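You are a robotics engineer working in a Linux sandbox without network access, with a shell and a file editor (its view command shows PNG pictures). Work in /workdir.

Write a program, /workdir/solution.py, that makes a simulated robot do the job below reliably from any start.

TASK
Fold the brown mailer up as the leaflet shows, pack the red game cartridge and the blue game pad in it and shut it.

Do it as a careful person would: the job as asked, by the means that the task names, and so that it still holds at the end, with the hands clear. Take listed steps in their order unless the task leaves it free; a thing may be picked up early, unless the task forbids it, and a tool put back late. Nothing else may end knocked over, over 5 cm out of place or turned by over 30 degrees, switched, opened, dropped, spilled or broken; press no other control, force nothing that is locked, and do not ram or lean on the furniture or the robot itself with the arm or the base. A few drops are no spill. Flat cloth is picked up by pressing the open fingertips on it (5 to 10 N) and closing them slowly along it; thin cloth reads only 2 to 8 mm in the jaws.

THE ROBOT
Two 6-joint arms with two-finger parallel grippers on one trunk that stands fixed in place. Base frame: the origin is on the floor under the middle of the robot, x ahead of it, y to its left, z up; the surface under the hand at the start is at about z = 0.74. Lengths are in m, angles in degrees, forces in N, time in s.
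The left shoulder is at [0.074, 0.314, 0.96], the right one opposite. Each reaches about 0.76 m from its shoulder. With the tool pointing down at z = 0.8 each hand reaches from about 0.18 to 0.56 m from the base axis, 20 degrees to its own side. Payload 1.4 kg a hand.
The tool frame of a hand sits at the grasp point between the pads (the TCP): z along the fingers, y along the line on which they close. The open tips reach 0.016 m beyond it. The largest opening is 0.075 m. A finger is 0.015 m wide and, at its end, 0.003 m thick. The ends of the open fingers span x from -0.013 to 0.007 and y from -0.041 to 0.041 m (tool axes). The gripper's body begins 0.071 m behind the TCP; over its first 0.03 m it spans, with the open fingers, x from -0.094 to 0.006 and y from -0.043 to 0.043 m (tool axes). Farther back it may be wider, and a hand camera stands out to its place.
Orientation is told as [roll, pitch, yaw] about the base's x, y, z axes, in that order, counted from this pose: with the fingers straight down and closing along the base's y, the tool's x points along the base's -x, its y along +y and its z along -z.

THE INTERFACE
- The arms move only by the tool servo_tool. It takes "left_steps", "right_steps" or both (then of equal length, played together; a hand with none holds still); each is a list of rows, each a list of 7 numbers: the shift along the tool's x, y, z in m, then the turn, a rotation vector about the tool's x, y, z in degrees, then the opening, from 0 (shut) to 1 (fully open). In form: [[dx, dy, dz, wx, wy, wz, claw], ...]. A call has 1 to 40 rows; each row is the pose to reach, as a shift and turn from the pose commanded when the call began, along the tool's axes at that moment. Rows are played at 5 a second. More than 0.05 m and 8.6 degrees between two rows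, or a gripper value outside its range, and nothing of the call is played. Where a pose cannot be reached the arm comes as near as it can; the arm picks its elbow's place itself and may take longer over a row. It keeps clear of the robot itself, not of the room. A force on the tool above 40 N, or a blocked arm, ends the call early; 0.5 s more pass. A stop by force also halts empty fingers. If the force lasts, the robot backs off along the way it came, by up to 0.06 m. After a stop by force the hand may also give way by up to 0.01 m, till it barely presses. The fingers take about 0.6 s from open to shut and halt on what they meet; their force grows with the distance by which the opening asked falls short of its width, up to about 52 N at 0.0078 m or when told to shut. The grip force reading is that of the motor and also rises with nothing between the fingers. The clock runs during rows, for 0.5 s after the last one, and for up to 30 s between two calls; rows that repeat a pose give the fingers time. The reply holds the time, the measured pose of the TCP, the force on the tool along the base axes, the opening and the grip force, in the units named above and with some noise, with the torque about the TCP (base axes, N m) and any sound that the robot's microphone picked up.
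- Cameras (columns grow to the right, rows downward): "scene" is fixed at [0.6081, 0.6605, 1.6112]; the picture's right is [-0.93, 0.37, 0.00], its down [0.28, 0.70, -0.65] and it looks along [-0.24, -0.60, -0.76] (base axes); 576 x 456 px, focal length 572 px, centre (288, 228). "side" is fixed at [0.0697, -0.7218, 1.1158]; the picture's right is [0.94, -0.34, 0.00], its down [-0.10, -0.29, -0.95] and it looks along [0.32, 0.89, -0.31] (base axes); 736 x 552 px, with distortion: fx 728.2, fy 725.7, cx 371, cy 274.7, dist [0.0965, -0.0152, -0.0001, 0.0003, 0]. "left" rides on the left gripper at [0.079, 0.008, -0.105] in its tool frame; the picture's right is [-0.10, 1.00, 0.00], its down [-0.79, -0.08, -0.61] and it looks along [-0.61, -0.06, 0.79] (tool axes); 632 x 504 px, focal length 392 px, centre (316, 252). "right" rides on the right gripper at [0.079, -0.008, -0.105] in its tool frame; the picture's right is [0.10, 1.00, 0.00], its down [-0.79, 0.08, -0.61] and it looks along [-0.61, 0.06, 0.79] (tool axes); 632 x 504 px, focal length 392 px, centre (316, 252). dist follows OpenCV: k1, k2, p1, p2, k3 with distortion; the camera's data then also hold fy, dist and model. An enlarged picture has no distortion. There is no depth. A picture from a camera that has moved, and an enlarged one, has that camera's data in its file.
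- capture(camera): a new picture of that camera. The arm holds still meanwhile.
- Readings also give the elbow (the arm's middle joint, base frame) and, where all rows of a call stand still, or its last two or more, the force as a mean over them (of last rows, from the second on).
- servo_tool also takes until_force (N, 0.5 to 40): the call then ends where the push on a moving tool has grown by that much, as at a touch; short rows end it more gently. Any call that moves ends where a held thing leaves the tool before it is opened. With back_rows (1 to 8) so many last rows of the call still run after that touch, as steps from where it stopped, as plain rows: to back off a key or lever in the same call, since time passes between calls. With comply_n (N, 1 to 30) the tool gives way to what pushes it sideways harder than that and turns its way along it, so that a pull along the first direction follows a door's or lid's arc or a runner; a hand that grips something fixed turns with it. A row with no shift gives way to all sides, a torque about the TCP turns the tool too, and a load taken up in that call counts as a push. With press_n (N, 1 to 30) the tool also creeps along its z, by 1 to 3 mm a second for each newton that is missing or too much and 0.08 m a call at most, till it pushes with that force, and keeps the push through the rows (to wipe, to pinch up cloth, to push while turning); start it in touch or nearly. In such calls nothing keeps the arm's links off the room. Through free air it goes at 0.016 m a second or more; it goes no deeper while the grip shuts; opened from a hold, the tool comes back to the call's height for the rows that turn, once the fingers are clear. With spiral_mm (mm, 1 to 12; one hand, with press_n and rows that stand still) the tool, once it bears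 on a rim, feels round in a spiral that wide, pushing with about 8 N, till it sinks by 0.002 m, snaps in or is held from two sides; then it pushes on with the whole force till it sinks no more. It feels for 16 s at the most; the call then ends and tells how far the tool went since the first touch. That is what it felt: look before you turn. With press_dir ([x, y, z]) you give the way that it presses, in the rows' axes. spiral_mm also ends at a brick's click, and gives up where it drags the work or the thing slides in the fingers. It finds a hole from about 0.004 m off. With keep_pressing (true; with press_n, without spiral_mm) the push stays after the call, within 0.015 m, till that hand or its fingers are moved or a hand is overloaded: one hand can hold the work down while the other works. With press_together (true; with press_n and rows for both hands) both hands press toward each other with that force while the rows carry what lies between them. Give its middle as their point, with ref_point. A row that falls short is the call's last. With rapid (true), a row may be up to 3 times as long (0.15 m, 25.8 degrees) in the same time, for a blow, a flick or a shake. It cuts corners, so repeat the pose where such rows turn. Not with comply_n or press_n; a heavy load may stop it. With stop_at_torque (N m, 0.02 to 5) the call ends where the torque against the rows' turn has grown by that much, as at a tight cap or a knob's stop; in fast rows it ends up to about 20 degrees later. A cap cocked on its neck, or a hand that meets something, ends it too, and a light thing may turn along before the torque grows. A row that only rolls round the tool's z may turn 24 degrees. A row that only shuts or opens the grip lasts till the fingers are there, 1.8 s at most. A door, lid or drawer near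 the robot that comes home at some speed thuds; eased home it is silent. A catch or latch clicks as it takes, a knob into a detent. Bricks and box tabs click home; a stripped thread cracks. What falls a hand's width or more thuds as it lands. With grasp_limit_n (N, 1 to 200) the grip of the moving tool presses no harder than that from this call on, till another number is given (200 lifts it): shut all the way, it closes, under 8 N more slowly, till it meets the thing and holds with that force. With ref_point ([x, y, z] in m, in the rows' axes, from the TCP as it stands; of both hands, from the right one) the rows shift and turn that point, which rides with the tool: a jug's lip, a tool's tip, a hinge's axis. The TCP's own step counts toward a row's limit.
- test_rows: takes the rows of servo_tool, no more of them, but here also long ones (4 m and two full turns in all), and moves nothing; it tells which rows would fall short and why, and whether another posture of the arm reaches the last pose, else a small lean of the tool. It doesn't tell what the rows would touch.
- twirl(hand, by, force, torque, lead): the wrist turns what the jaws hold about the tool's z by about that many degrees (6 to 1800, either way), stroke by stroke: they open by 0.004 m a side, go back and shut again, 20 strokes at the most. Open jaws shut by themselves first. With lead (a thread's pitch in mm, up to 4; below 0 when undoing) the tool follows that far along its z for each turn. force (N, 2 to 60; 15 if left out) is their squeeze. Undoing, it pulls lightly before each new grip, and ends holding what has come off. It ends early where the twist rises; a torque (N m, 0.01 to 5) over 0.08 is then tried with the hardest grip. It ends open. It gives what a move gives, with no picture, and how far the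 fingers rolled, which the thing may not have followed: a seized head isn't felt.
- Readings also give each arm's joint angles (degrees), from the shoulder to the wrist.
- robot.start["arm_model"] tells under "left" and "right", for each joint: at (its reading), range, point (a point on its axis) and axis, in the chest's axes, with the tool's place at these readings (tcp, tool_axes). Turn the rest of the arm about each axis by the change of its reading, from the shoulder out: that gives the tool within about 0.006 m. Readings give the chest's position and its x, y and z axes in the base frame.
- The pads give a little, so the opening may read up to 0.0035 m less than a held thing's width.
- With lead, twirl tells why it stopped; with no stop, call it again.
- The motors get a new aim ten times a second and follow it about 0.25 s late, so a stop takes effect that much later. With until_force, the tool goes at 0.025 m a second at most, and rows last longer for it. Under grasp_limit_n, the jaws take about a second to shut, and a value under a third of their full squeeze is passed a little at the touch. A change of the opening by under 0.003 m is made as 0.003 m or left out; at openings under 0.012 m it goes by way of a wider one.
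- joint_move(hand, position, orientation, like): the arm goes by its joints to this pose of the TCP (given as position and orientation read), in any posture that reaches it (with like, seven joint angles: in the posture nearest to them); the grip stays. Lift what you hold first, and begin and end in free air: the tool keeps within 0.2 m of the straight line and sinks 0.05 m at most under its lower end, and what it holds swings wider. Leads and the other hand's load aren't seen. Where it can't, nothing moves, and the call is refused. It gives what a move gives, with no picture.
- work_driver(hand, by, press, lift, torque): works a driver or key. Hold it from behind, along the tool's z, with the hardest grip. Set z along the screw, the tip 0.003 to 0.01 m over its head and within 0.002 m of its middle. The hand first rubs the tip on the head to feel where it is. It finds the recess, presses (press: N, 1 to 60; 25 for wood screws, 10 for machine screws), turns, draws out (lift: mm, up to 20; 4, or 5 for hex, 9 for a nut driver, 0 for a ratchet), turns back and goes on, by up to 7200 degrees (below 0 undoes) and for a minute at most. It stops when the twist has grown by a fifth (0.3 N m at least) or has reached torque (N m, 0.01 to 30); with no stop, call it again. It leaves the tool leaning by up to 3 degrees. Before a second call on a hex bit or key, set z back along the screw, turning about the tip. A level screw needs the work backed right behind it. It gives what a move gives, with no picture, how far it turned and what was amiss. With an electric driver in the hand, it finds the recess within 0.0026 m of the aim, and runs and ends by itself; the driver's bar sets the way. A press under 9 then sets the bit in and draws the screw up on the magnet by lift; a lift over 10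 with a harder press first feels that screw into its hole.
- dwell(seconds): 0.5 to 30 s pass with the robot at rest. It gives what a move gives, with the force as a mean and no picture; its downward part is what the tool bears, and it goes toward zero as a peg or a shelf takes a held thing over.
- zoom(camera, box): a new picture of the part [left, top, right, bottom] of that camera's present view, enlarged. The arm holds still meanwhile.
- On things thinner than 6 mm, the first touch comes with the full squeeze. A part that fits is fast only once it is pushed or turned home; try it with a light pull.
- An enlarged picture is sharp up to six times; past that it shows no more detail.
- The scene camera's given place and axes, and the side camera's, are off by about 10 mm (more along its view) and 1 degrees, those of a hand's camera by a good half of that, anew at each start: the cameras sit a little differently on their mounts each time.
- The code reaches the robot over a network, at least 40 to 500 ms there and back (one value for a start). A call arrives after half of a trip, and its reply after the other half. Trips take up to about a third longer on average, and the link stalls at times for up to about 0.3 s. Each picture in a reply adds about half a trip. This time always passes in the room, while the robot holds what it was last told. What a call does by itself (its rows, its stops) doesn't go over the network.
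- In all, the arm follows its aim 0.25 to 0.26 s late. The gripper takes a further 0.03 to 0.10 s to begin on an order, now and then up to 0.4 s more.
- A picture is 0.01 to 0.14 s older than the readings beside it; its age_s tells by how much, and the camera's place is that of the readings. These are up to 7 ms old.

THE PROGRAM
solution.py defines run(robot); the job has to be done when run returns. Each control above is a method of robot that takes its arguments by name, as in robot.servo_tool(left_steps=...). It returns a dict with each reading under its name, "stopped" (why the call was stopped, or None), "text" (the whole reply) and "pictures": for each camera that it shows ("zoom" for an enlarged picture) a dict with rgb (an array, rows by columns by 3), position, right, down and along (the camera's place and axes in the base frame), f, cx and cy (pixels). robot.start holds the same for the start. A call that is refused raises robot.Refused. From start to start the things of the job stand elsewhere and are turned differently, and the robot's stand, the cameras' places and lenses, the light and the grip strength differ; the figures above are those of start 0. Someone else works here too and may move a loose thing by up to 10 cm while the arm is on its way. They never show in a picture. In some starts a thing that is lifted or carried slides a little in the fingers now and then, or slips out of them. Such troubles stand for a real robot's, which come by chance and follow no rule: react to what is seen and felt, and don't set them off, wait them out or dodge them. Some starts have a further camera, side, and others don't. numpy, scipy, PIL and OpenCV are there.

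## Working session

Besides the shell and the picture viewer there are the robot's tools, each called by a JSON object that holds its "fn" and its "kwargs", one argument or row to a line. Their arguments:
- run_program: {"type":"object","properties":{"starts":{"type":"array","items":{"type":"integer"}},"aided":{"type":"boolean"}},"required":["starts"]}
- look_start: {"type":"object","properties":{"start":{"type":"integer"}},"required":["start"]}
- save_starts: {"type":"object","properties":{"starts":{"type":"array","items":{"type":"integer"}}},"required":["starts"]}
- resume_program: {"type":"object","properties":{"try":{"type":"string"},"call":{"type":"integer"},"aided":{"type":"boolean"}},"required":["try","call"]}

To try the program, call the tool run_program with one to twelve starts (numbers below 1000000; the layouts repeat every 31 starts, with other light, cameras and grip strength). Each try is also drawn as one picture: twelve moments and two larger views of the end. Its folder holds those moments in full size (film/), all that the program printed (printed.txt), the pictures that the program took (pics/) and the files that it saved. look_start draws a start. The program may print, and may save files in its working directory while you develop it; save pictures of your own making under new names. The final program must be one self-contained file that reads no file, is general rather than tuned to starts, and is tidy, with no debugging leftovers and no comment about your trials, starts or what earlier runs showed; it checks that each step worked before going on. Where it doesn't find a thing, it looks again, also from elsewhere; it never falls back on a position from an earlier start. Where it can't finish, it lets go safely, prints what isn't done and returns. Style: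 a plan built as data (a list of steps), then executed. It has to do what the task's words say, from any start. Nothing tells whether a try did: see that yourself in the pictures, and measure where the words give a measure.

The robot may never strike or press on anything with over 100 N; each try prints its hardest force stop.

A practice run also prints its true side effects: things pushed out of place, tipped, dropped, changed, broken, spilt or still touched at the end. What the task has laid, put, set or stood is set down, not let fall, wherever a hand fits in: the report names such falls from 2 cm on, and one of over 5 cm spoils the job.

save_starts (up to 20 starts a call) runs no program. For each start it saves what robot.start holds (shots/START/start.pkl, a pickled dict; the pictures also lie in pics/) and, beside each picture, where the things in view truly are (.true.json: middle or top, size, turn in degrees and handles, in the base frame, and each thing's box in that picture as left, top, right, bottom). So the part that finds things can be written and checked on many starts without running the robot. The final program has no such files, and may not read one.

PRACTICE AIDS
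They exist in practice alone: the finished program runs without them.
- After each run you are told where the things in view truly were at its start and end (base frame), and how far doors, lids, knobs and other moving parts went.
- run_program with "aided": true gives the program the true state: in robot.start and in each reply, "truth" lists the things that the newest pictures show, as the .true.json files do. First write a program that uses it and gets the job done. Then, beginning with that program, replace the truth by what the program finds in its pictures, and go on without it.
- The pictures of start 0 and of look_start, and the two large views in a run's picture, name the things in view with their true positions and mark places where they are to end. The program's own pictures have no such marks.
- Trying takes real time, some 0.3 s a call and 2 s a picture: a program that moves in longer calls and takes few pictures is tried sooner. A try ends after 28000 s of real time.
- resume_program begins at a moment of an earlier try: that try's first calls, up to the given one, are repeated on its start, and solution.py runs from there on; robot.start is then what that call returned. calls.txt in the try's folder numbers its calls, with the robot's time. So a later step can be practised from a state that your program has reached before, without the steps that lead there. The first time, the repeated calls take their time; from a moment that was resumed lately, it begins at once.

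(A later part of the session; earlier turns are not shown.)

{"fn": "run_program", "kwargs": {
  "starts": [172,173,174,175,176,177,178,179,180,181,182,183],
  "aided": false
}}

```text
start 172: the program ran to its end; ended at 1139 s after 519 calls; force stops 0; side effects: none; picture: runs/073_start172/film.png
truly, at the start (base frame, m): brown mailer middle [0.48, 0.122, 0.741], turned 126.0 degrees; red game cartridge middle [0.401, 0.415, 0.748], turned 176.0 degrees; brown mailer inside top [0.477, 0.119, 0.743], turned 126.0 degrees; blue game pad middle [0.527, -0.273, 0.748], turned 3.0 degrees; brown mailer right inner wall middle [0.377, 0.265, 0.741], turned to -0.0 degrees (shut 90.0, open 0.0); brown mailer right wall top middle [0.395, 0.239, 0.741], turned to -0.0 degrees (shut 90.0, open 0.0); brown mailer right back ear middle [0.359, 0.159, 0.741], turned to 0.0 degrees (shut 90.0, open 0.0); brown mailer right outer wall middle [0.414, 0.213, 0.741], turned to -0.0 degrees (shut 90.0, open 0.0); brown mailer right lid wing middle [0.3, 0.107, 0.741], turned to 0.0 degrees (shut 90.0, open 0.0); brown mailer right front ear middle [0.483, 0.248, 0.741], turned to -0.0 degrees (shut 90.0, open 0.0); brown mailer back wall middle [0.417, 0.076, 0.741], turned to -0.0 degrees (shut 90.0, open 0.0); brown mailer lid middle [0.355, 0.031, 0.741], turned to -0.0 degrees (shut 90.0, open 0.0); brown mailer front wall middle [0.543, 0.167, 0.741], turned to 0.0 degrees (shut 90.0, open 0.0); brown mailer tuck flap middle [0.296, -0.011, 0.741], turned to -0.0 degrees (shut 90.0, open 0.0); brown mailer left back ear middle [0.477, -0.005, 0.741], turned to 0.0 degrees (shut 90.0, open 0.0); brown mailer left lid wing middle [0.409, -0.044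, 0.741], turned to 0.0 degrees (shut 90.0, open 0.0)
truly, at the end (base frame, m): brown mailer middle [0.391, 0.005, 0.741], turned -85.0 degrees; red game cartridge middle [0.402, 0.001, 0.751], turned 5.0 degrees; brown mailer inside top [0.395, 0.005, 0.743], turned -85.0 degrees; blue game pad middle [0.391, 0.01, 0.767], turned -173.0 degrees; brown mailer right wall top middle [0.398, -0.075, 0.799], turned to 92.7 degrees (shut 90.0, open 0.0); brown mailer left wall top middle [0.385, 0.085, 0.8], turned to 85.9 degrees (shut 90.0, open 0.0); brown mailer right front ear middle [0.37, -0.077, 0.769], turned to 89.4 degrees (shut 90.0, open 0.0); brown mailer right outer wall middle [0.398, -0.079, 0.771], turned to 89.5 degrees (shut 90.0, open 0.0); brown mailer left front ear middle [0.357, 0.082, 0.769], turned to 89.4 degrees (shut 90.0, open 0.0); brown mailer left outer wall middle [0.384, 0.088, 0.771], turned to 89.5 degrees (shut 90.0, open 0.0); brown mailer right inner wall middle [0.397, -0.071, 0.771], turned to 86.6 degrees (shut 90.0, open 0.0); brown mailer right lid wing middle [0.398, -0.066, 0.776], turned to 91.8 degrees (shut 90.0, open 0.0); brown mailer left inner wall middle [0.385, 0.081, 0.772], turned to 93.3 degrees (shut 90.0, open 0.0); brown mailer left lid wing middle [0.387, 0.074, 0.776], turned to 96.9 degrees (shut 90.0, open 0.0); brown mailer left back ear middle [0.412, 0.087, 0.769], turned to 89.4 degrees (shut 90.0, open 0.0); brown mailer right back ear middle [0.425, -0.073, 0.769], turned to 89.4 degrees (shut 90.0, open 0.0)
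truly, parts that move: brown mailer right inner wall turns from 90 (shut) to 0 (open) degrees: -0 at the start, -0.1 to 110.3 on the way, 86.6 at the end; brown mailer right wall top turns from 90 (shut) to 0 (open) degrees: -0 at the start, -0.1 to 99.3 on the way, 92.7 at the end; brown mailer right back ear turns from 90 (shut) to 0 (open) degrees: 0 at the start, 0 to 142.6 on the way, 89.4 at the end; brown mailer right outer wall turns from 90 (shut) to 0 (open) degrees: -0 at the start, -1.4 to 90.4 on the way, 89.5 at the end; brown mailer right lid wing turns from 90 (shut) to 0 (open) degrees: 0 at the start, 0 to 155.9 on the way, 91.8 at the end; brown mailer right front ear turns from 90 (shut) to 0 (open) degrees: -0 at the start, -48.1 to 150.4 on the way, 89.4 at the end; brown mailer back wall turns from 90 (shut) to 0 (open) degrees: -0 at the start, -0.1 to 128.7 on the way, 91.3 at the end; brown mailer lid turns from 90 (shut) to 0 (open) degrees: -0 at the start, -6.9 to 91.5 on the way, 91.5 at the end
The mailer is folded, packed and shut.

start 173: the program ran to its end; ended at 1108 s after 478 calls; force stops 0; side effects: none; picture: runs/073_start173/film.png
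truly, at the start (base frame, m): brown mailer middle [0.394, 0.001, 0.741], turned -91.0 degrees; red game cartridge middle [0.526, 0.338, 0.748], turned 53.0 degrees; brown mailer inside top [0.398, 0.001, 0.743], turned -91.0 degrees; blue game pad middle [0.473, -0.292, 0.748], turned 65.0 degrees; brown mailer right wall top middle [0.393, -0.144, 0.741], turned to -0.0 degrees (shut 90.0, open 0.0); brown mailer right inner wall middle [0.392, -0.176, 0.741], turned to -0.0 degrees (shut 90.0, open 0.0); brown mailer right outer wall middle [0.393, -0.112, 0.741], turned to -0.0 degrees (shut 90.0, open 0.0); brown mailer right front ear middle [0.317, -0.1, 0.741], turned to -0.0 degrees (shut 90.0, open 0.0); brown mailer right back ear middle [0.47, -0.101, 0.741], turned to 0.0 degrees (shut 90.0, open 0.0); brown mailer front wall middle [0.317, 0.001, 0.741], turned to 0.0 degrees (shut 90.0, open 0.0); brown mailer left front ear middle [0.319, 0.103, 0.741], turned to -0.0 degrees (shut 90.0, open 0.0); brown mailer back wall middle [0.472, 0.0, 0.741], turned to -0.0 degrees (shut 90.0, open 0.0); brown mailer right lid wing middle [0.548, -0.094, 0.741], turned to 0.0 degrees (shut 90.0, open 0.0); brown mailer left outer wall middle [0.395, 0.113, 0.741], turned to -0.0 degrees (shut 90.0, open 0.0); brown mailer left wall top middle [0.396, 0.145, 0.741], turned to -0.0 degrees (shut 90.0, open 0.0); brown mailer left inner wall middle [0.396, 0.177, 0.741], turned to -0.0 degrees (shut 90.0, open 0.0)
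truly, at the end (base frame, m): brown mailer middle [0.39, -0.005, 0.741], turned -88.0 degrees; red game cartridge middle [0.4, -0.015, 0.751], turned 1.0 degrees; brown mailer inside top [0.394, -0.005, 0.743], turned -88.0 degrees; blue game pad middle [0.39, -0.004, 0.767], turned -177.0 degrees; brown mailer left wall top middle [0.387, 0.075, 0.8], turned to 86.6 degrees (shut 90.0, open 0.0); brown mailer right wall top middle [0.392, -0.085, 0.8], turned to 89.8 degrees (shut 90.0, open 0.0); brown mailer right front ear middle [0.364, -0.086, 0.769], turned to 89.4 degrees (shut 90.0, open 0.0); brown mailer left front ear middle [0.359, 0.074, 0.769], turned to 89.4 degrees (shut 90.0, open 0.0); brown mailer left outer wall middle [0.387, 0.078, 0.771], turned to 89.5 degrees (shut 90.0, open 0.0); brown mailer right outer wall middle [0.392, -0.089, 0.771], turned to 89.5 degrees (shut 90.0, open 0.0); brown mailer left inner wall middle [0.387, 0.071, 0.772], turned to 92.6 degrees (shut 90.0, open 0.0); brown mailer right inner wall middle [0.392, -0.081, 0.771], turned to 89.5 degrees (shut 90.0, open 0.0); brown mailer left lid wing middle [0.389, 0.066, 0.776], turned to 92.8 degrees (shut 90.0, open 0.0); brown mailer right lid wing middle [0.393, -0.075, 0.776], turned to 94.7 degrees (shut 90.0, open 0.0); brown mailer left back ear middle [0.414, 0.076, 0.769], turned to 89.4 degrees (shut 90.0, open 0.0); brown mailer right back ear middle [0.419, -0.084, 0.769], turned to 89.4 degrees (shut 90.0, open 0.0)
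truly, parts that move: brown mailer right wall top turns from 90 (shut) to 0 (open) degrees: -0 at the start, -0 to 99.4 on the way, 89.8 at the end; brown mailer right inner wall turns from 90 (shut) to 0 (open) degrees: -0 at the start, -0 to 110.5 on the way, 89.5 at the end; brown mailer right outer wall turns from 90 (shut) to 0 (open) degrees: -0 at the start, -0.1 to 90.4 on the way, 89.5 at the end; brown mailer right front ear turns from 90 (shut) to 0 (open) degrees: -0 at the start, -45.6 to 152.3 on the way, 89.4 at the end; brown mailer right back ear turns from 90 (shut) to 0 (open) degrees: 0 at the start, 0 to 144.7 on the way, 89.4 at the end; brown mailer front wall turns from 90 (shut) to 0 (open) degrees: 0 at the start, 0 to 152.9 on the way, 89.1 at the end; brown mailer left front ear turns from 90 (shut) to 0 (open) degrees: -0 at the start, -45.6 to 152.5 on the way, 89.4 at the end; brown mailer back wall turns from 90 (shut) to 0 (open) degrees: -0 at the start, -0.1 to 129.3 on the way, 91.3 at the end
The mailer is folded, packed and shut.

start 174: the program ran to its end; ended at 1149 s after 497 calls; force stops 0; side effects: none; picture: runs/073_start174/film.png
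truly, at the start (base frame, m): brown mailer middle [0.414, -0.121, 0.741], turned 15.0 degrees; red game cartridge middle [0.396, 0.212, 0.748], turned -127.0 degrees; brown mailer inside top [0.413, -0.117, 0.743], turned 15.0 degrees; blue game pad middle [0.356, -0.405, 0.748], turned 168.0 degrees; brown mailer left lid wing middle [0.284, 0.005, 0.741], turned to 0.0 degrees (shut 90.0, open 0.0); brown mailer left back ear middle [0.296, -0.073, 0.741], turned to 0.0 degrees (shut 90.0, open 0.0); brown mailer lid middle [0.374, 0.029, 0.741], turned to -0.0 degrees (shut 90.0, open 0.0); brown mailer tuck flap middle [0.355, 0.099, 0.741], turned to -0.0 degrees (shut 90.0, open 0.0); brown mailer back wall middle [0.394, -0.045, 0.741], turned to -0.0 degrees (shut 90.0, open 0.0); brown mailer left front ear middle [0.336, -0.221, 0.741], turned to -0.0 degrees (shut 90.0, open 0.0); brown mailer left outer wall middle [0.305, -0.15, 0.741], turned to -0.0 degrees (shut 90.0, open 0.0); brown mailer left wall top middle [0.274, -0.158, 0.741], turned to -0.0 degrees (shut 90.0, open 0.0); brown mailer left inner wall middle [0.243, -0.166, 0.741], turned to -0.0 degrees (shut 90.0, open 0.0); brown mailer front wall middle [0.434, -0.196, 0.741], turned to 0.0 degrees (shut 90.0, open 0.0); brown mailer right lid wing middle [0.464, 0.052, 0.741], turned to 0.0 degrees (shut 90.0, open 0.0); brown mailer right back ear middle [0.492, -0.021, 0.741], turned to 0.0 degrees (shut 90.0, open 0.0)
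truly, at the end (base frame, m): brown mailer middle [0.375, -0.004, 0.741], turned -88.0 degrees; red game cartridge middle [0.383, -0.009, 0.751], turned -178.0 degrees; brown mailer inside top [0.379, -0.004, 0.743], turned -88.0 degrees; blue game pad middle [0.373, -0.002, 0.767], turned 2.0 degrees; brown mailer right wall top middle [0.378, -0.084, 0.8], turned to 85.6 degrees (shut 90.0, open 0.0); brown mailer left wall top middle [0.373, 0.076, 0.8], turned to 83.3 degrees (shut 90.0, open 0.0); brown mailer right front ear middle [0.35, -0.085, 0.769], turned to 89.4 degrees (shut 90.0, open 0.0); brown mailer right outer wall middle [0.378, -0.088, 0.771], turned to 89.5 degrees (shut 90.0, open 0.0); brown mailer left front ear middle [0.345, 0.075, 0.769], turned to 89.4 degrees (shut 90.0, open 0.0); brown mailer left outer wall middle [0.373, 0.079, 0.771], turned to 89.6 degrees (shut 90.0, open 0.0); brown mailer right inner wall middle [0.378, -0.08, 0.772], turned to 93.6 degrees (shut 90.0, open 0.0); brown mailer right lid wing middle [0.379, -0.075, 0.776], turned to 93.9 degrees (shut 90.0, open 0.0); brown mailer left inner wall middle [0.373, 0.072, 0.772], turned to 95.9 degrees (shut 90.0, open 0.0); brown mailer left lid wing middle [0.374, 0.066, 0.776], turned to 96.5 degrees (shut 90.0, open 0.0); brown mailer right back ear middle [0.405, -0.083, 0.769], turned to 89.4 degrees (shut 90.0, open 0.0); brown mailer left back ear middle [0.4, 0.077, 0.769], turned to 89.4 degrees (shut 90.0, open 0.0)
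truly, parts that move: brown mailer left lid wing turns from 90 (shut) to 0 (open) degrees: 0 at the start, 0 to 163.3 on the way, 96.5 at the end; brown mailer left back ear turns from 90 (shut) to 0 (open) degrees: 0 at the start, -10 to 150.3 on the way, 89.4 at the end; brown mailer lid turns from 90 (shut) to 0 (open) degrees: -0 at the start, -6.8 to 91.5 on the way, 91.5 at the end; brown mailer tuck flap turns from 90 (shut) to 0 (open) degrees: -0 at the start, -0 to 125.2 on the way, 88.1 at the end; brown mailer back wall turns from 90 (shut) to 0 (open) degrees: -0 at the start, -0.1 to 128.7 on the way, 91.3 at the end; brown mailer left front ear turns from 90 (shut) to 0 (open) degrees: -0 at the start, -44.7 to 151.7 on the way, 89.4 at the end; brown mailer left outer wall turns from 90 (shut) to 0 (open) degrees: -0 at the start, -0 to 90.4 on the way, 89.6 at the end; brown mailer left wall top turns from 90 (shut) to 0 (open) degrees: -0 at the start, -0 to 99.2 on the way, 83.3 at the end
The mailer is folded, packed and shut.

start 175: the program ran to its end; ended at 1009 s after 490 calls; force stops 0; side effects: none; picture: runs/073_start175/film.png
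truly, at the start (base frame, m): brown mailer middle [0.368, 0.044, 0.741], turned 68.0 degrees; red game cartridge middle [0.555, 0.196, 0.748], turned -163.0 degrees; brown mailer inside top [0.365, 0.046, 0.743], turned 68.0 degrees; blue game pad middle [0.42, -0.369, 0.748], turned -49.0 degrees; brown mailer left inner wall middle [0.302, -0.119, 0.741], turned to -0.0 degrees (shut 90.0, open 0.0); brown mailer left wall top middle [0.314, -0.09, 0.741], turned to -0.0 degrees (shut 90.0, open 0.0); brown mailer left outer wall middle [0.326, -0.06, 0.741], turned to -0.0 degrees (shut 90.0, open 0.0); brown mailer left front ear middle [0.401, -0.078, 0.741], turned to -0.0 degrees (shut 90.0, open 0.0); brown mailer left back ear middle [0.26, -0.021, 0.741], turned to 0.0 degrees (shut 90.0, open 0.0); brown mailer left lid wing middle [0.19, 0.016, 0.741], turned to 0.0 degrees (shut 90.0, open 0.0); brown mailer front wall middle [0.44, 0.015, 0.741], turned to 0.0 degrees (shut 90.0, open 0.0); brown mailer back wall middle [0.296, 0.074, 0.741], turned to -0.0 degrees (shut 90.0, open 0.0); brown mailer right lid wing middle [0.26, 0.188, 0.741], turned to 0.0 degrees (shut 90.0, open 0.0); brown mailer lid middle [0.225, 0.102, 0.741], turned to -0.0 degrees (shut 90.0, open 0.0); brown mailer right back ear middle [0.335, 0.167, 0.741], turned to 0.0 degrees (shut 90.0, open 0.0); brown mailer right inner wall middle [0.434, 0.208, 0.741], turned to -0.0 degrees (shut 90.0, open 0.0)
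truly, at the end (base frame, m): brown mailer middle [0.395, 0.012, 0.741], turned -84.0 degrees; red game cartridge middle [0.408, 0.006, 0.751], turned -173.0 degrees; brown mailer inside top [0.399, 0.012, 0.743], turned -84.0 degrees; blue game pad middle [0.394, 0.011, 0.767], turned 7.0 degrees; brown mailer right wall top middle [0.404, -0.068, 0.8], turned to 86.3 degrees (shut 90.0, open 0.0); brown mailer left wall top middle [0.386, 0.092, 0.8], turned to 87.9 degrees (shut 90.0, open 0.0); brown mailer right front ear middle [0.376, -0.071, 0.769], turned to 89.4 degrees (shut 90.0, open 0.0); brown mailer right outer wall middle [0.405, -0.071, 0.771], turned to 89.5 degrees (shut 90.0, open 0.0); brown mailer left front ear middle [0.358, 0.088, 0.769], turned to 89.4 degrees (shut 90.0, open 0.0); brown mailer left outer wall middle [0.386, 0.095, 0.771], turned to 89.5 degrees (shut 90.0, open 0.0); brown mailer right inner wall middle [0.404, -0.064, 0.772], turned to 92.9 degrees (shut 90.0, open 0.0); brown mailer left inner wall middle [0.387, 0.088, 0.772], turned to 91.4 degrees (shut 90.0, open 0.0); brown mailer right lid wing middle [0.404, -0.056, 0.776], turned to 98.6 degrees (shut 90.0, open 0.0); brown mailer left lid wing middle [0.389, 0.08, 0.776], turned to 99.8 degrees (shut 90.0, open 0.0); brown mailer left back ear middle [0.413, 0.095, 0.769], turned to 89.4 degrees (shut 90.0, open 0.0); brown mailer right back ear middle [0.431, -0.065, 0.769], turned to 89.4 degrees (shut 90.0, open 0.0)
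truly, parts that move: brown mailer left inner wall turns from 90 (shut) to 0 (open) degrees: -0 at the start, -0 to 110.7 on the way, 91.4 at the end; brown mailer left wall top turns from 90 (shut) to 0 (open) degrees: -0 at the start, -0 to 98.8 on the way, 87.9 at the end; brown mailer left outer wall turns from 90 (shut) to 0 (open) degrees: -0 at the start, -0 to 90.4 on the way, 89.5 at the end; brown mailer left front ear turns from 90 (shut) to 0 (open) degrees: -0 at the start, -46.8 to 147.1 on the way, 89.4 at the end; brown mailer left back ear turns from 90 (shut) to 0 (open) degrees: 0 at the start, -10 to 148.6 on the way, 89.4 at the end; brown mailer left lid wing turns from 90 (shut) to 0 (open) degrees: 0 at the start, 0 to 169.2 on the way, 99.8 at the end; brown mailer front wall turns from 90 (shut) to 0 (open) degrees: 0 at the start, 0 to 153.2 on the way, 89.1 at the end; brown mailer back wall turns from 90 (shut) to 0 (open) degrees: -0 at the start, -0 to 129.1 on the way, 91.3 at the end
The mailer is folded, packed and shut.

start 176: the program ran to its end; ended at 1094 s after 510 calls; force stops 0; side effects: none; picture: runs/073_start176/film.png
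truly, at the start (base frame, m): brown mailer middle [0.489, -0.01, 0.741], turned 168.0 degrees; red game cartridge middle [0.323, 0.312, 0.748], turned 149.0 degrees; brown mailer inside top [0.488, -0.014, 0.743], turned 168.0 degrees; blue game pad middle [0.477, -0.34, 0.748], turned -41.0 degrees; brown mailer right front ear middle [0.406, 0.086, 0.741], turned to -0.0 degrees (shut 90.0, open 0.0); brown mailer right inner wall middle [0.317, 0.027, 0.741], turned to -0.0 degrees (shut 90.0, open 0.0); brown mailer right wall top middle [0.348, 0.02, 0.741], turned to -0.0 degrees (shut 90.0, open 0.0); brown mailer right outer wall middle [0.379, 0.014, 0.741], turned to -0.0 degrees (shut 90.0, open 0.0); brown mailer front wall middle [0.505, 0.066, 0.741], turned to 0.0 degrees (shut 90.0, open 0.0); brown mailer right lid wing middle [0.366, -0.142, 0.741], turned to 0.0 degrees (shut 90.0, open 0.0); brown mailer right back ear middle [0.374, -0.064, 0.741], turned to 0.0 degrees (shut 90.0, open 0.0); brown mailer lid middle [0.457, -0.161, 0.741], turned to -0.0 degrees (shut 90.0, open 0.0); brown mailer back wall middle [0.473, -0.086, 0.741], turned to -0.0 degrees (shut 90.0, open 0.0); brown mailer tuck flap middle [0.442, -0.232, 0.741], turned to -0.0 degrees (shut 90.0, open 0.0); brown mailer left front ear middle [0.604, 0.044, 0.741], turned to -0.0 degrees (shut 90.0, open 0.0); brown mailer left outer wall middle [0.599, -0.033, 0.741], turned to -0.0 degrees (shut 90.0, open 0.0)
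truly, at the end (base frame, m): brown mailer middle [0.391, 0.014, 0.741], turned -82.0 degrees; red game cartridge middle [0.402, 0.01, 0.751], turned 10.0 degrees; brown mailer inside top [0.395, 0.015, 0.743], turned -82.0 degrees; blue game pad middle [0.392, 0.015, 0.767], turned 12.0 degrees; brown mailer right wall top middle [0.403, -0.065, 0.8], turned to 86.1 degrees (shut 90.0, open 0.0); brown mailer left wall top middle [0.379, 0.093, 0.8], turned to 84.2 degrees (shut 90.0, open 0.0); brown mailer right front ear middle [0.375, -0.069, 0.769], turned to 89.4 degrees (shut 90.0, open 0.0); brown mailer right outer wall middle [0.403, -0.069, 0.771], turned to 89.5 degrees (shut 90.0, open 0.0); brown mailer left front ear middle [0.351, 0.089, 0.769], turned to 89.4 degrees (shut 90.0, open 0.0); brown mailer left outer wall middle [0.379, 0.097, 0.771], turned to 89.5 degrees (shut 90.0, open 0.0); brown mailer right inner wall middle [0.402, -0.062, 0.772], turned to 93.2 degrees (shut 90.0, open 0.0); brown mailer left inner wall middle [0.38, 0.089, 0.772], turned to 95.1 degrees (shut 90.0, open 0.0); brown mailer right lid wing middle [0.402, -0.054, 0.776], turned to 98.5 degrees (shut 90.0, open 0.0); brown mailer left back ear middle [0.406, 0.097, 0.769], turned to 89.4 degrees (shut 90.0, open 0.0); brown mailer left lid wing middle [0.382, 0.082, 0.776], turned to 99.7 degrees (shut 90.0, open 0.0); brown mailer right back ear middle [0.43, -0.061, 0.769], turned to 89.4 degrees (shut 90.0, open 0.0)
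truly, parts that move: brown mailer right front ear turns from 90 (shut) to 0 (open) degrees: -0 at the start, -44.8 to 152.4 on the way, 89.4 at the end; brown mailer right inner wall turns from 90 (shut) to 0 (open) degrees: -0 at the start, -0 to 110 on the way, 93.2 at the end; brown mailer right wall top turns from 90 (shut) to 0 (open) degrees: -0 at the start, -0 to 99.2 on the way, 86.1 at the end; brown mailer right outer wall turns from 90 (shut) to 0 (open) degrees: -0 at the start, -0 to 90.4 on the way, 89.5 at the end; brown mailer front wall turns from 90 (shut) to 0 (open) degrees: 0 at the start, 0 to 152.7 on the way, 89.1 at the end; brown mailer right lid wing turns from 90 (shut) to 0 (open) degrees: 0 at the start, 0 to 166.4 on the way, 98.5 at the end; brown mailer right back ear turns from 90 (shut) to 0 (open) degrees: 0 at the start, 0 to 149.4 on the way, 89.4 at the end; brown mailer lid turns from 90 (shut) to 0 (open) degrees: -0 at the start, -6.8 to 91.5 on the way, 91.5 at the end
The mailer is folded, packed and shut.

start 177: the program ran to its end; ended at 1047 s after 482 calls; force stops 0; side effects: none; picture: runs/073_start177/film.png
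truly, at the start (base frame, m): brown mailer middle [0.398, 0.05, 0.741], turned -93.0 degrees; red game cartridge middle [0.503, 0.331, 0.748], turned -53.0 degrees; brown mailer inside top [0.402, 0.05, 0.743], turned -93.0 degrees; blue game pad middle [0.554, -0.202, 0.748], turned 39.0 degrees; brown mailer left inner wall middle [0.408, 0.226, 0.741], turned to -0.0 degrees (shut 90.0, open 0.0); brown mailer left wall top middle [0.406, 0.195, 0.741], turned to -0.0 degrees (shut 90.0, open 0.0); brown mailer left front ear middle [0.327, 0.156, 0.741], turned to -0.0 degrees (shut 90.0, open 0.0); brown mailer left outer wall middle [0.404, 0.162, 0.741], turned to -0.0 degrees (shut 90.0, open 0.0); brown mailer left back ear middle [0.48, 0.146, 0.741], turned to 0.0 degrees (shut 90.0, open 0.0); brown mailer front wall middle [0.32, 0.055, 0.741], turned to 0.0 degrees (shut 90.0, open 0.0); brown mailer left lid wing middle [0.557, 0.134, 0.741], turned to 0.0 degrees (shut 90.0, open 0.0); brown mailer back wall middle [0.476, 0.045, 0.741], turned to -0.0 degrees (shut 90.0, open 0.0); brown mailer lid middle [0.552, 0.041, 0.741], turned to -0.0 degrees (shut 90.0, open 0.0); brown mailer right front ear middle [0.315, -0.046, 0.741], turned to -0.0 degrees (shut 90.0, open 0.0); brown mailer right outer wall middle [0.391, -0.062, 0.741], turned to -0.0 degrees (shut 90.0, open 0.0); brown mailer right back ear middle [0.468, -0.056, 0.741], turned to 0.0 degrees (shut 90.0, open 0.0)
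truly, at the end (base frame, m): brown mailer middle [0.396, 0.0, 0.741], turned -91.0 degrees; red game cartridge middle [0.405, -0.007, 0.751], turned 179.0 degrees; brown mailer inside top [0.4, 0.0, 0.743], turned -91.0 degrees; blue game pad middle [0.394, 0.0, 0.767], turned 179.0 degrees; brown mailer left wall top middle [0.397, 0.08, 0.8], turned to 89.7 degrees (shut 90.0, open 0.0); brown mailer right wall top middle [0.395, -0.08, 0.8], turned to 87.3 degrees (shut 90.0, open 0.0); brown mailer left front ear middle [0.368, 0.08, 0.769], turned to 89.4 degrees (shut 90.0, open 0.0); brown mailer left outer wall middle [0.397, 0.083, 0.771], turned to 89.5 degrees (shut 90.0, open 0.0); brown mailer right front ear middle [0.367, -0.08, 0.769], turned to 89.4 degrees (shut 90.0, open 0.0); brown mailer left inner wall middle [0.397, 0.076, 0.771], turned to 89.6 degrees (shut 90.0, open 0.0); brown mailer right outer wall middle [0.395, -0.084, 0.771], turned to 89.5 degrees (shut 90.0, open 0.0); brown mailer left lid wing middle [0.398, 0.07, 0.776], turned to 95.6 degrees (shut 90.0, open 0.0); brown mailer right inner wall middle [0.395, -0.077, 0.772], turned to 91.9 degrees (shut 90.0, open 0.0); brown mailer left back ear middle [0.424, 0.08, 0.769], turned to 89.4 degrees (shut 90.0, open 0.0); brown mailer right lid wing middle [0.396, -0.07, 0.776], turned to 95.2 degrees (shut 90.0, open 0.0); brown mailer right back ear middle [0.422, -0.081, 0.769], turned to 89.4 degrees (shut 90.0, open 0.0)
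truly, parts that move: brown mailer left inner wall turns from 90 (shut) to 0 (open) degrees: -0 at the start, -0 to 107.6 on the way, 89.6 at the end; brown mailer left wall top turns from 90 (shut) to 0 (open) degrees: -0 at the start, -0 to 99.2 on the way, 89.7 at the end; brown mailer left front ear turns from 90 (shut) to 0 (open) degrees: -0 at the start, -47.8 to 147.7 on the way, 89.4 at the end; brown mailer left outer wall turns from 90 (shut) to 0 (open) degrees: -0 at the start, -0 to 90.4 on the way, 89.5 at the end; brown mailer left back ear turns from 90 (shut) to 0 (open) degrees: 0 at the start, -10.7 to 148 on the way, 89.4 at the end; brown mailer front wall turns from 90 (shut) to 0 (open) degrees: 0 at the start, 0 to 153.5 on the way, 89.1 at the end; brown mailer left lid wing turns from 90 (shut) to 0 (open) degrees: 0 at the start, 0 to 162.2 on the way, 95.6 at the end; brown mailer back wall turns from 90 (shut) to 0 (open) degrees: -0 at the start, -0.1 to 128.8 on the way, 91.3 at the end
The mailer is folded, packed and shut.

start 178: the program ran to its end; ended at 1202 s after 499 calls; force stops 0; side effects: none; picture: runs/073_start178/film.png
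truly, at the start (base frame, m): brown mailer middle [0.445, -0.007, 0.741], turned -127.0 degrees; red game cartridge middle [0.418, 0.291, 0.748], turned 144.0 degrees; brown mailer inside top [0.449, -0.01, 0.743], turned -127.0 degrees; blue game pad middle [0.37, -0.237, 0.748], turned -84.0 degrees; brown mailer left front ear middle [0.446, 0.12, 0.741], turned to -0.0 degrees (shut 90.0, open 0.0); brown mailer front wall middle [0.384, 0.04, 0.741], turned to 0.0 degrees (shut 90.0, open 0.0); brown mailer left outer wall middle [0.514, 0.082, 0.741], turned to -0.0 degrees (shut 90.0, open 0.0); brown mailer left wall top middle [0.534, 0.108, 0.741], turned to -0.0 degrees (shut 90.0, open 0.0); brown mailer left inner wall middle [0.553, 0.133, 0.741], turned to -0.0 degrees (shut 90.0, open 0.0); brown mailer right front ear middle [0.323, -0.041, 0.741], turned to -0.0 degrees (shut 90.0, open 0.0); brown mailer left back ear middle [0.568, 0.026, 0.741], turned to 0.0 degrees (shut 90.0, open 0.0); brown mailer right outer wall middle [0.377, -0.097, 0.741], turned to -0.0 degrees (shut 90.0, open 0.0); brown mailer back wall middle [0.507, -0.055, 0.741], turned to -0.0 degrees (shut 90.0, open 0.0); brown mailer right wall top middle [0.357, -0.122, 0.741], turned to -0.0 degrees (shut 90.0, open 0.0); brown mailer right inner wall middle [0.338, -0.147, 0.741], turned to -0.0 degrees (shut 90.0, open 0.0); brown mailer right back ear middle [0.445, -0.134, 0.741], turned to 0.0 degrees (shut 90.0, open 0.0)
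truly, at the end (base frame, m): brown mailer middle [0.395, -0.002, 0.741], turned -87.0 degrees; red game cartridge middle [0.405, -0.007, 0.751], turned 2.0 degrees; brown mailer inside top [0.399, -0.002, 0.743], turned -87.0 degrees; blue game pad middle [0.396, 0.0, 0.767], turned 5.0 degrees; brown mailer left wall top middle [0.391, 0.078, 0.799], turned to 90.6 degrees (shut 90.0, open 0.0); brown mailer right wall top middle [0.4, -0.082, 0.799], turned to 93.1 degrees (shut 90.0, open 0.0); brown mailer left front ear middle [0.363, 0.076, 0.769], turned to 89.4 degrees (shut 90.0, open 0.0); brown mailer left outer wall middle [0.391, 0.081, 0.771], turned to 89.5 degrees (shut 90.0, open 0.0); brown mailer right front ear middle [0.372, -0.084, 0.769], turned to 89.4 degrees (shut 90.0, open 0.0); brown mailer left inner wall middle [0.391, 0.074, 0.771], turned to 88.7 degrees (shut 90.0, open 0.0); brown mailer right outer wall middle [0.4, -0.086, 0.771], turned to 89.5 degrees (shut 90.0, open 0.0); brown mailer left lid wing middle [0.393, 0.067, 0.776], turned to 96.5 degrees (shut 90.0, open 0.0); brown mailer left back ear middle [0.418, 0.079, 0.769], turned to 89.4 degrees (shut 90.0, open 0.0); brown mailer right inner wall middle [0.4, -0.079, 0.771], turned to 86.1 degrees (shut 90.0, open 0.0); brown mailer right lid wing middle [0.4, -0.072, 0.776], turned to 96.9 degrees (shut 90.0, open 0.0); brown mailer right back ear middle [0.427, -0.081, 0.769], turned to 89.4 degrees (shut 90.0, open 0.0)
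truly, parts that move: brown mailer left front ear turns from 90 (shut) to 0 (open) degrees: -0 at the start, -47.6 to 154.6 on the way, 89.4 at the end; brown mailer front wall turns from 90 (shut) to 0 (open) degrees: 0 at the start, 0 to 153.4 on the way, 89.1 at the end; brown mailer left outer wall turns from 90 (shut) to 0 (open) degrees: -0 at the start, -0 to 90.4 on the way, 89.5 at the end; brown mailer left wall top turns from 90 (shut) to 0 (open) degrees: -0 at the start, -0 to 99.2 on the way, 90.6 at the end; brown mailer left inner wall turns from 90 (shut) to 0 (open) degrees: -0 at the start, -0 to 108.2 on the way, 88.7 at the end; brown mailer right front ear turns from 90 (shut) to 0 (open) degrees: -0 at the start, -47.6 to 154.9 on the way, 89.4 at the end; brown mailer left back ear turns from 90 (shut) to 0 (open) degrees: 0 at the start, -10.2 to 140.3 on the way, 89.4 at the end; brown mailer right outer wall turns from 90 (shut) to 0 (open) degrees: -0 at the start, -0 to 90.4 on the way, 89.5 at the end
clear the pad away: the blue game pad is not in the fingers
The mailer is folded, packed and shut.

start 179: the program ran to its end; ended at 1023 s after 492 calls; force stops 0; side effects: none; picture: runs/073_start179/film.png
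truly, at the start (base frame, m): brown mailer middle [0.494, -0.056, 0.741], turned 158.0 degrees; red game cartridge middle [0.493, 0.166, 0.748], turned -5.0 degrees; brown mailer inside top [0.493, -0.06, 0.743], turned 158.0 degrees; blue game pad middle [0.48, -0.432, 0.748], turned -122.0 degrees; brown mailer tuck flap middle [0.409, -0.267, 0.741], turned to -0.0 degrees (shut 90.0, open 0.0); folded yellow t-shirt middle [0.636, 0.625, 0.771], turned -89.0 degrees; folded yellow t-shirt middle [0.628, 0.616, 0.75], turned -91.0 degrees; brown mailer right front ear middle [0.429, 0.053, 0.741], turned to -0.0 degrees (shut 90.0, open 0.0); brown mailer right lid wing middle [0.35, -0.165, 0.741], turned to 0.0 degrees (shut 90.0, open 0.0)
truly, at the end (base frame, m): brown mailer middle [0.394, 0.002, 0.741], turned -85.0 degrees; red game cartridge middle [0.406, -0.007, 0.751], turned 4.0 degrees; brown mailer inside top [0.398, 0.002, 0.743], turned -85.0 degrees; blue game pad middle [0.394, 0.002, 0.767], turned 5.0 degrees; brown mailer left wall top middle [0.387, 0.082, 0.799], turned to 93.0 degrees (shut 90.0, open 0.0); brown mailer left front ear middle [0.359, 0.08, 0.769], turned to 89.4 degrees (shut 90.0, open 0.0); brown mailer left outer wall middle [0.387, 0.085, 0.771], turned to 89.5 degrees (shut 90.0, open 0.0); brown mailer right wall top middle [0.4, -0.078, 0.799], turned to 92.5 degrees (shut 90.0, open 0.0); brown mailer left inner wall middle [0.388, 0.078, 0.771], turned to 86.3 degrees (shut 90.0, open 0.0); brown mailer right front ear middle [0.372, -0.08, 0.769], turned to 89.4 degrees (shut 90.0, open 0.0); brown mailer left lid wing middle [0.389, 0.071, 0.776], turned to 96.8 degrees (shut 90.0, open 0.0); brown mailer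 left back ear middle [0.414, 0.084, 0.769], turned to 89.4 degrees (shut 90.0, open 0.0); brown mailer right outer wall middle [0.4, -0.081, 0.771], turned to 89.5 degrees (shut 90.0, open 0.0); brown mailer right inner wall middle [0.4, -0.074, 0.771], turned to 86.8 degrees (shut 90.0, open 0.0); brown mailer right lid wing middle [0.401, -0.069, 0.776], turned to 91.6 degrees (shut 90.0, open 0.0); brown mailer right back ear middle [0.427, -0.076, 0.769], turned to 89.4 degrees (shut 90.0, open 0.0)
truly, parts that move: brown mailer tuck flap turns from 90 (shut) to 0 (open) degrees: -0 at the start, -0 to 126 on the way, 88.1 at the end; brown mailer right front ear turns from 90 (shut) to 0 (open) degrees: -0 at the start, -45.4 to 151.3 on the way, 89.4 at the end; brown mailer right lid wing turns from 90 (shut) to 0 (open) degrees: 0 at the start, 0 to 155.6 on the way, 91.6 at the end; brown mailer right inner wall turns from 90 (shut) to 0 (open) degrees: -0 at the start, -0 to 109 on the way, 86.8 at the end; brown mailer right wall top turns from 90 (shut) to 0 (open) degrees: -0 at the start, -0 to 99.5 on the way, 92.5 at the end; brown mailer right outer wall turns from 90 (shut) to 0 (open) degrees: -0 at the start, -1.4 to 90.4 on the way, 89.5 at the end; brown mailer front wall turns from 90 (shut) to 0 (open) degrees: 0 at the start, 0 to 152.8 on the way, 89.1 at the end; brown mailer lid turns from 90 (shut) to 0 (open) degrees: -0 at the start, -5.9 to 91.5 on the way, 91.5 at the end
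The mailer is folded, packed and shut.

start 180: the program ran to its end; ended at 987 s after 474 calls; force stops 0; side effects: none; picture: runs/073_start180/film.png
truly, at the start (base frame, m): brown mailer middle [0.378, -0.053, 0.741], turned -82.0 degrees; red game cartridge middle [0.439, 0.27, 0.748], turned 57.0 degrees; brown mailer inside top [0.382, -0.053, 0.743], turned -82.0 degrees; blue game pad middle [0.488, -0.339, 0.748], turned 93.0 degrees; brown mailer right inner wall middle [0.402, -0.228, 0.741], turned to -0.0 degrees (shut 90.0, open 0.0); folded yellow t-shirt middle [0.536, 0.675, 0.771], turned -89.0 degrees; folded yellow t-shirt middle [0.528, 0.667, 0.75], turned -91.0 degrees; brown mailer left inner wall middle [0.355, 0.122, 0.741], turned to -0.0 degrees (shut 90.0, open 0.0); brown mailer right wall top middle [0.398, -0.197, 0.741], turned to -0.0 degrees (shut 90.0, open 0.0); brown mailer right front ear middle [0.316, -0.164, 0.741], turned to -0.0 degrees (shut 90.0, open 0.0); brown mailer left wall top middle [0.359, 0.091, 0.741], turned to -0.0 degrees (shut 90.0, open 0.0); brown mailer right outer wall middle [0.393, -0.165, 0.741], turned to -0.0 degrees (shut 90.0, open 0.0)
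truly, at the end (base frame, m): brown mailer middle [0.385, 0.008, 0.741], turned -85.0 degrees; red game cartridge middle [0.395, 0.003, 0.751], turned 4.0 degrees; brown mailer inside top [0.389, 0.008, 0.743], turned -85.0 degrees; blue game pad middle [0.385, 0.01, 0.767], turned -173.0 degrees; brown mailer right wall top middle [0.393, -0.072, 0.8], turned to 86.8 degrees (shut 90.0, open 0.0); brown mailer left wall top middle [0.378, 0.088, 0.8], turned to 88.8 degrees (shut 90.0, open 0.0); brown mailer right front ear middle [0.365, -0.074, 0.769], turned to 89.4 degrees (shut 90.0, open 0.0); brown mailer right outer wall middle [0.393, -0.075, 0.771], turned to 89.5 degrees (shut 90.0, open 0.0); brown mailer left front ear middle [0.35, 0.085, 0.769], turned to 89.4 degrees (shut 90.0, open 0.0); brown mailer left outer wall middle [0.377, 0.091, 0.771], turned to 89.5 degrees (shut 90.0, open 0.0); brown mailer right inner wall middle [0.392, -0.068, 0.772], turned to 92.5 degrees (shut 90.0, open 0.0); brown mailer left inner wall middle [0.378, 0.084, 0.771], turned to 90.5 degrees (shut 90.0, open 0.0); brown mailer right lid wing middle [0.393, -0.061, 0.776], turned to 96.9 degrees (shut 90.0, open 0.0); brown mailer left lid wing middle [0.38, 0.078, 0.776], turned to 96.0 degrees (shut 90.0, open 0.0); brown mailer left back ear middle [0.405, 0.09, 0.769], turned to 89.4 degrees (shut 90.0, open 0.0); brown mailer right back ear middle [0.42, -0.069, 0.769], turned to 89.4 degrees (shut 90.0, open 0.0)
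truly, parts that move: brown mailer right inner wall turns from 90 (shut) to 0 (open) degrees: -0 at the start, -0 to 109.5 on the way, 92.5 at the end; brown mailer left inner wall turns from 90 (shut) to 0 (open) degrees: -0 at the start, -0 to 107.8 on the way, 90.5 at the end; brown mailer right wall top turns from 90 (shut) to 0 (open) degrees: -0 at the start, -0 to 99.3 on the way, 86.8 at the end; brown mailer right front ear turns from 90 (shut) to 0 (open) degrees: -0 at the start, -47 to 149.6 on the way, 89.4 at the end; brown mailer left wall top turns from 90 (shut) to 0 (open) degrees: -0 at the start, -0 to 99.4 on the way, 88.8 at the end; brown mailer right outer wall turns from 90 (shut) to 0 (open) degrees: -0 at the start, -0 to 90.4 on the way, 89.5 at the end; brown mailer left outer wall turns from 90 (shut) to 0 (open) degrees: -0 at the start, -0 to 90.4 on the way, 89.5 at the end; brown mailer left front ear turns from 90 (shut) to 0 (open) degrees: -0 at the start, -47 to 152.1 on the way, 89.4 at the end
The mailer is folded, packed and shut.

start 181: the program ran to its end; ended at 982 s after 473 calls; force stops 0; side effects: none; picture: runs/073_start181/film.png
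truly, at the start (base frame, m): brown mailer middle [0.461, 0.108, 0.741], turned -109.0 degrees; red game cartridge middle [0.409, 0.37, 0.748], turned -131.0 degrees; brown mailer inside top [0.465, 0.106, 0.743], turned -109.0 degrees; blue game pad middle [0.581, -0.12, 0.748], turned -34.0 degrees; brown mailer left front ear middle [0.422, 0.228, 0.741], turned to -0.0 degrees (shut 90.0, open 0.0); brown mailer front wall middle [0.388, 0.133, 0.741], turned to 0.0 degrees (shut 90.0, open 0.0); brown mailer left outer wall middle [0.498, 0.214, 0.741], turned to -0.0 degrees (shut 90.0, open 0.0); brown mailer left wall top middle [0.509, 0.244, 0.741], turned to -0.0 degrees (shut 90.0, open 0.0); brown mailer right front ear middle [0.355, 0.038, 0.741], turned to -0.0 degrees (shut 90.0, open 0.0); brown mailer left inner wall middle [0.519, 0.274, 0.741], turned to -0.0 degrees (shut 90.0, open 0.0); brown mailer right outer wall middle [0.423, 0.001, 0.741], turned to -0.0 degrees (shut 90.0, open 0.0); brown mailer left back ear middle [0.567, 0.178, 0.741], turned to 0.0 degrees (shut 90.0, open 0.0); brown mailer back wall middle [0.534, 0.082, 0.741], turned to -0.0 degrees (shut 90.0, open 0.0); brown mailer right wall top middle [0.413, -0.029, 0.741], turned to -0.0 degrees (shut 90.0, open 0.0); brown mailer right inner wall middle [0.402, -0.059, 0.741], turned to -0.0 degrees (shut 90.0, open 0.0); brown mailer right back ear middle [0.499, -0.013, 0.741], turned to 0.0 degrees (shut 90.0, open 0.0)
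truly, at the end (base frame, m): brown mailer middle [0.395, 0.016, 0.741], turned -90.0 degrees; red game cartridge middle [0.404, 0.008, 0.751], turned 180.0 degrees; brown mailer inside top [0.399, 0.016, 0.743], turned -90.0 degrees; blue game pad middle [0.402, -0.154, 0.748], turned -6.0 degrees; brown mailer left lid wing middle [0.445, 0.109, 0.847], turned to 0.6 degrees (shut 90.0, open 0.0); brown mailer left wall top middle [0.394, 0.096, 0.8], turned to 84.9 degrees (shut 90.0, open 0.0); brown mailer left front ear middle [0.367, 0.096, 0.769], turned to 89.4 degrees (shut 90.0, open 0.0); brown mailer left outer wall middle [0.394, 0.1, 0.771], turned to 89.5 degrees (shut 90.0, open 0.0); brown mailer right lid wing middle [0.447, -0.077, 0.847], turned to -1.4 degrees (shut 90.0, open 0.0); brown mailer left inner wall middle [0.394, 0.093, 0.772], turned to 94.3 degrees (shut 90.0, open 0.0); brown mailer right wall top middle [0.395, -0.064, 0.799], turned to 93.4 degrees (shut 90.0, open 0.0); brown mailer left back ear middle [0.423, 0.096, 0.769], turned to 89.4 degrees (shut 90.0, open 0.0); brown mailer right front ear middle [0.367, -0.064, 0.769], turned to 89.4 degrees (shut 90.0, open 0.0); brown mailer right outer wall middle [0.395, -0.067, 0.771], turned to 89.5 degrees (shut 90.0, open 0.0); brown mailer right inner wall middle [0.395, -0.06, 0.771], turned to 85.9 degrees (shut 90.0, open 0.0); brown mailer right back ear middle [0.423, -0.064, 0.769], turned to 89.4 degrees (shut 90.0, open 0.0)
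truly, parts that move: brown mailer left front ear turns from 90 (shut) to 0 (open) degrees: -0 at the start, -47.8 to 150.3 on the way, 89.4 at the end; brown mailer front wall turns from 90 (shut) to 0 (open) degrees: 0 at the start, 0 to 153.5 on the way, 90 at the end; brown mailer left outer wall turns from 90 (shut) to 0 (open) degrees: -0 at the start, -0 to 90.3 on the way, 89.5 at the end; brown mailer left wall top turns from 90 (shut) to 0 (open) degrees: -0 at the start, -0 to 99.1 on the way, 84.9 at the end; brown mailer right front ear turns from 90 (shut) to 0 (open) degrees: -0 at the start, -47.8 to 151.6 on the way, 89.4 at the end; brown mailer left inner wall turns from 90 (shut) to 0 (open) degrees: -0 at the start, -0 to 110.2 on the way, 94.3 at the end; brown mailer right outer wall turns from 90 (shut) to 0 (open) degrees: -0 at the start, -0.2 to 90.4 on the way, 89.5 at the end; brown mailer left back ear turns from 90 (shut) to 0 (open) degrees: 0 at the start, -11.3 to 141.8 on the way, 89.4 at the end
pack the pad: the blue game pad is not in the fingers
pack the pad: the blue game pad is not in the fingers
pack the pad: the blue game pad is not in the fingers
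pack the pad: the fingers came down on the blue game pad
Not done: pack the pad; fold the right wing in; fold the left wing in; bend the flap in; shut the lid

start 182: the program ran to its end; ended at 1072 s after 474 calls; force stops 0; side effects: none; picture: runs/073_start182/film.png
truly, at the start (base frame, m): brown mailer middle [0.454, 0.01, 0.741], turned -149.0 degrees; red game cartridge middle [0.415, 0.307, 0.748], turned 154.0 degrees; brown mailer inside top [0.456, 0.007, 0.743], turned -149.0 degrees; blue game pad middle [0.461, -0.25, 0.748], turned -5.0 degrees; brown mailer right front ear middle [0.327, 0.024, 0.741], turned to -0.0 degrees (shut 90.0, open 0.0); brown mailer front wall middle [0.414, 0.077, 0.741], turned to 0.0 degrees (shut 90.0, open 0.0); brown mailer right outer wall middle [0.357, -0.047, 0.741], turned to -0.0 degrees (shut 90.0, open 0.0); brown mailer left front ear middle [0.502, 0.128, 0.741], turned to -0.0 degrees (shut 90.0, open 0.0); brown mailer right wall top middle [0.329, -0.064, 0.741], turned to -0.0 degrees (shut 90.0, open 0.0); brown mailer right inner wall middle [0.302, -0.08, 0.741], turned to -0.0 degrees (shut 90.0, open 0.0); brown mailer left outer wall middle [0.55, 0.067, 0.741], turned to -0.0 degrees (shut 90.0, open 0.0); brown mailer right back ear middle [0.406, -0.107, 0.741], turned to 0.0 degrees (shut 90.0, open 0.0); brown mailer back wall middle [0.493, -0.057, 0.741], turned to -0.0 degrees (shut 90.0, open 0.0); brown mailer left wall top middle [0.578, 0.084, 0.741], turned to -0.0 degrees (shut 90.0, open 0.0); brown mailer left inner wall middle [0.605, 0.1, 0.741], turned to -0.0 degrees (shut 90.0, open 0.0); brown mailer left back ear middle [0.58, -0.004, 0.741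], turned to 0.0 degrees (shut 90.0, open 0.0)
truly, at the end (base frame, m): brown mailer middle [0.392, 0.01, 0.741], turned -85.0 degrees; red game cartridge middle [0.402, 0.004, 0.751], turned 6.0 degrees; brown mailer inside top [0.396, 0.01, 0.743], turned -85.0 degrees; blue game pad middle [0.393, 0.012, 0.767], turned 8.0 degrees; brown mailer left wall top middle [0.384, 0.09, 0.799], turned to 93.4 degrees (shut 90.0, open 0.0); brown mailer right wall top middle [0.399, -0.07, 0.799], turned to 92.8 degrees (shut 90.0, open 0.0); brown mailer left front ear middle [0.356, 0.087, 0.769], turned to 89.4 degrees (shut 90.0, open 0.0); brown mailer right front ear middle [0.371, -0.073, 0.769], turned to 89.4 degrees (shut 90.0, open 0.0); brown mailer left outer wall middle [0.384, 0.093, 0.771], turned to 89.5 degrees (shut 90.0, open 0.0); brown mailer right outer wall middle [0.4, -0.073, 0.771], turned to 89.5 degrees (shut 90.0, open 0.0); brown mailer left inner wall middle [0.384, 0.086, 0.771], turned to 85.9 degrees (shut 90.0, open 0.0); brown mailer left lid wing middle [0.386, 0.079, 0.776], turned to 96.7 degrees (shut 90.0, open 0.0); brown mailer right inner wall middle [0.399, -0.066, 0.771], turned to 86.5 degrees (shut 90.0, open 0.0); brown mailer left back ear middle [0.411, 0.092, 0.769], turned to 89.4 degrees (shut 90.0, open 0.0); brown mailer right lid wing middle [0.4, -0.06, 0.776], turned to 93.7 degrees (shut 90.0, open 0.0); brown mailer right back ear middle [0.426, -0.067, 0.769], turned to 89.4 degrees (shut 90.0, open 0.0)
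truly, parts that move: brown mailer right front ear turns from 90 (shut) to 0 (open) degrees: -0 at the start, -46.7 to 149.9 on the way, 89.4 at the end; brown mailer front wall turns from 90 (shut) to 0 (open) degrees: 0 at the start, 0 to 153.2 on the way, 89.1 at the end; brown mailer right outer wall turns from 90 (shut) to 0 (open) degrees: -0 at the start, -1.5 to 90.4 on the way, 89.5 at the end; brown mailer left front ear turns from 90 (shut) to 0 (open) degrees: -0 at the start, -46.7 to 149.4 on the way, 89.4 at the end; brown mailer right wall top turns from 90 (shut) to 0 (open) degrees: -0 at the start, -0 to 99.5 on the way, 92.8 at the end; brown mailer right inner wall turns from 90 (shut) to 0 (open) degrees: -0 at the start, -0 to 110.6 on the way, 86.5 at the end; brown mailer left outer wall turns from 90 (shut) to 0 (open) degrees: -0 at the start, -0 to 90.1 on the way, 89.5 at the end; brown mailer right back ear turns from 90 (shut) to 0 (open) degrees: 0 at the start, 0 to 147.5 on the way, 89.4 at the end
The mailer is folded, packed and shut.

start 183: the program ran to its end; ended at 1050 s after 488 calls; force stops 0; side effects: none; picture: runs/073_start183/film.png
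truly, at the start (base frame, m): brown mailer middle [0.452, -0.108, 0.741], turned -103.0 degrees; red game cartridge middle [0.474, 0.197, 0.748], turned -114.0 degrees; brown mailer inside top [0.456, -0.109, 0.743], turned -103.0 degrees; blue game pad middle [0.557, -0.334, 0.748], turned 75.0 degrees; brown mailer right inner wall middle [0.414, -0.28, 0.741], turned to -0.0 degrees (shut 90.0, open 0.0); brown mailer right wall top middle [0.421, -0.249, 0.741], turned to -0.0 degrees (shut 90.0, open 0.0); folded yellow t-shirt middle [0.586, 0.675, 0.771], turned -89.0 degrees; folded yellow t-shirt middle [0.578, 0.667, 0.75], turned -91.0 degrees; brown mailer right outer wall middle [0.428, -0.218, 0.741], turned to -0.0 degrees (shut 90.0, open 0.0); brown mailer right front ear middle [0.356, -0.19, 0.741], turned to -0.0 degrees (shut 90.0, open 0.0)
truly, at the end (base frame, m): brown mailer middle [0.394, 0.006, 0.741], turned -85.0 degrees; red game cartridge middle [0.404, -0.001, 0.751], turned -175.0 degrees; brown mailer inside top [0.398, 0.006, 0.743], turned -85.0 degrees; blue game pad middle [0.392, 0.007, 0.767], turned -175.0 degrees; brown mailer left wall top middle [0.387, 0.086, 0.8], turned to 85.4 degrees (shut 90.0, open 0.0); brown mailer left front ear middle [0.359, 0.084, 0.769], turned to 89.4 degrees (shut 90.0, open 0.0); brown mailer right wall top middle [0.4, -0.074, 0.8], turned to 89.2 degrees (shut 90.0, open 0.0); brown mailer left outer wall middle [0.387, 0.089, 0.771], turned to 89.5 degrees (shut 90.0, open 0.0); brown mailer right front ear middle [0.372, -0.076, 0.769], turned to 89.4 degrees (shut 90.0, open 0.0); brown mailer left inner wall middle [0.388, 0.082, 0.772], turned to 93.9 degrees (shut 90.0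, open 0.0); brown mailer left lid wing middle [0.389, 0.076, 0.776], turned to 95.4 degrees (shut 90.0, open 0.0); brown mailer right outer wall middle [0.4, -0.077, 0.771], turned to 89.5 degrees (shut 90.0, open 0.0); brown mailer left back ear middle [0.414, 0.088, 0.769], turned to 89.4 degrees (shut 90.0, open 0.0); brown mailer right inner wall middle [0.4, -0.07, 0.771], turned to 90.1 degrees (shut 90.0, open 0.0); brown mailer right lid wing middle [0.401, -0.064, 0.776], turned to 95.2 degrees (shut 90.0, open 0.0); brown mailer right back ear middle [0.427, -0.072, 0.769], turned to 89.4 degrees (shut 90.0, open 0.0)
truly, parts that move: brown mailer right inner wall turns from 90 (shut) to 0 (open) degrees: -0 at the start, -0 to 103.1 on the way, 90.1 at the end; brown mailer right wall top turns from 90 (shut) to 0 (open) degrees: -0 at the start, -0 to 99.4 on the way, 89.2 at the end; brown mailer right outer wall turns from 90 (shut) to 0 (open) degrees: -0 at the start, -1.5 to 90.4 on the way, 89.5 at the end; brown mailer right front ear turns from 90 (shut) to 0 (open) degrees: -0 at the start, -45 to 152.5 on the way, 89.4 at the end; brown mailer left inner wall turns from 90 (shut) to 0 (open) degrees: -0 at the start, -0 to 109.5 on the way, 93.9 at the end; brown mailer left front ear turns from 90 (shut) to 0 (open) degrees: -0 at the start, -45 to 153.1 on the way, 89.4 at the end; brown mailer left wall top turns from 90 (shut) to 0 (open) degrees: -0 at the start, -0 to 99.1 on the way, 85.4 at the end; brown mailer left outer wall turns from 90 (shut) to 0 (open) degrees: -0 at the start, -0 to 90.4 on the way, 89.5 at the end
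The mailer is folded, packed and shut.
```

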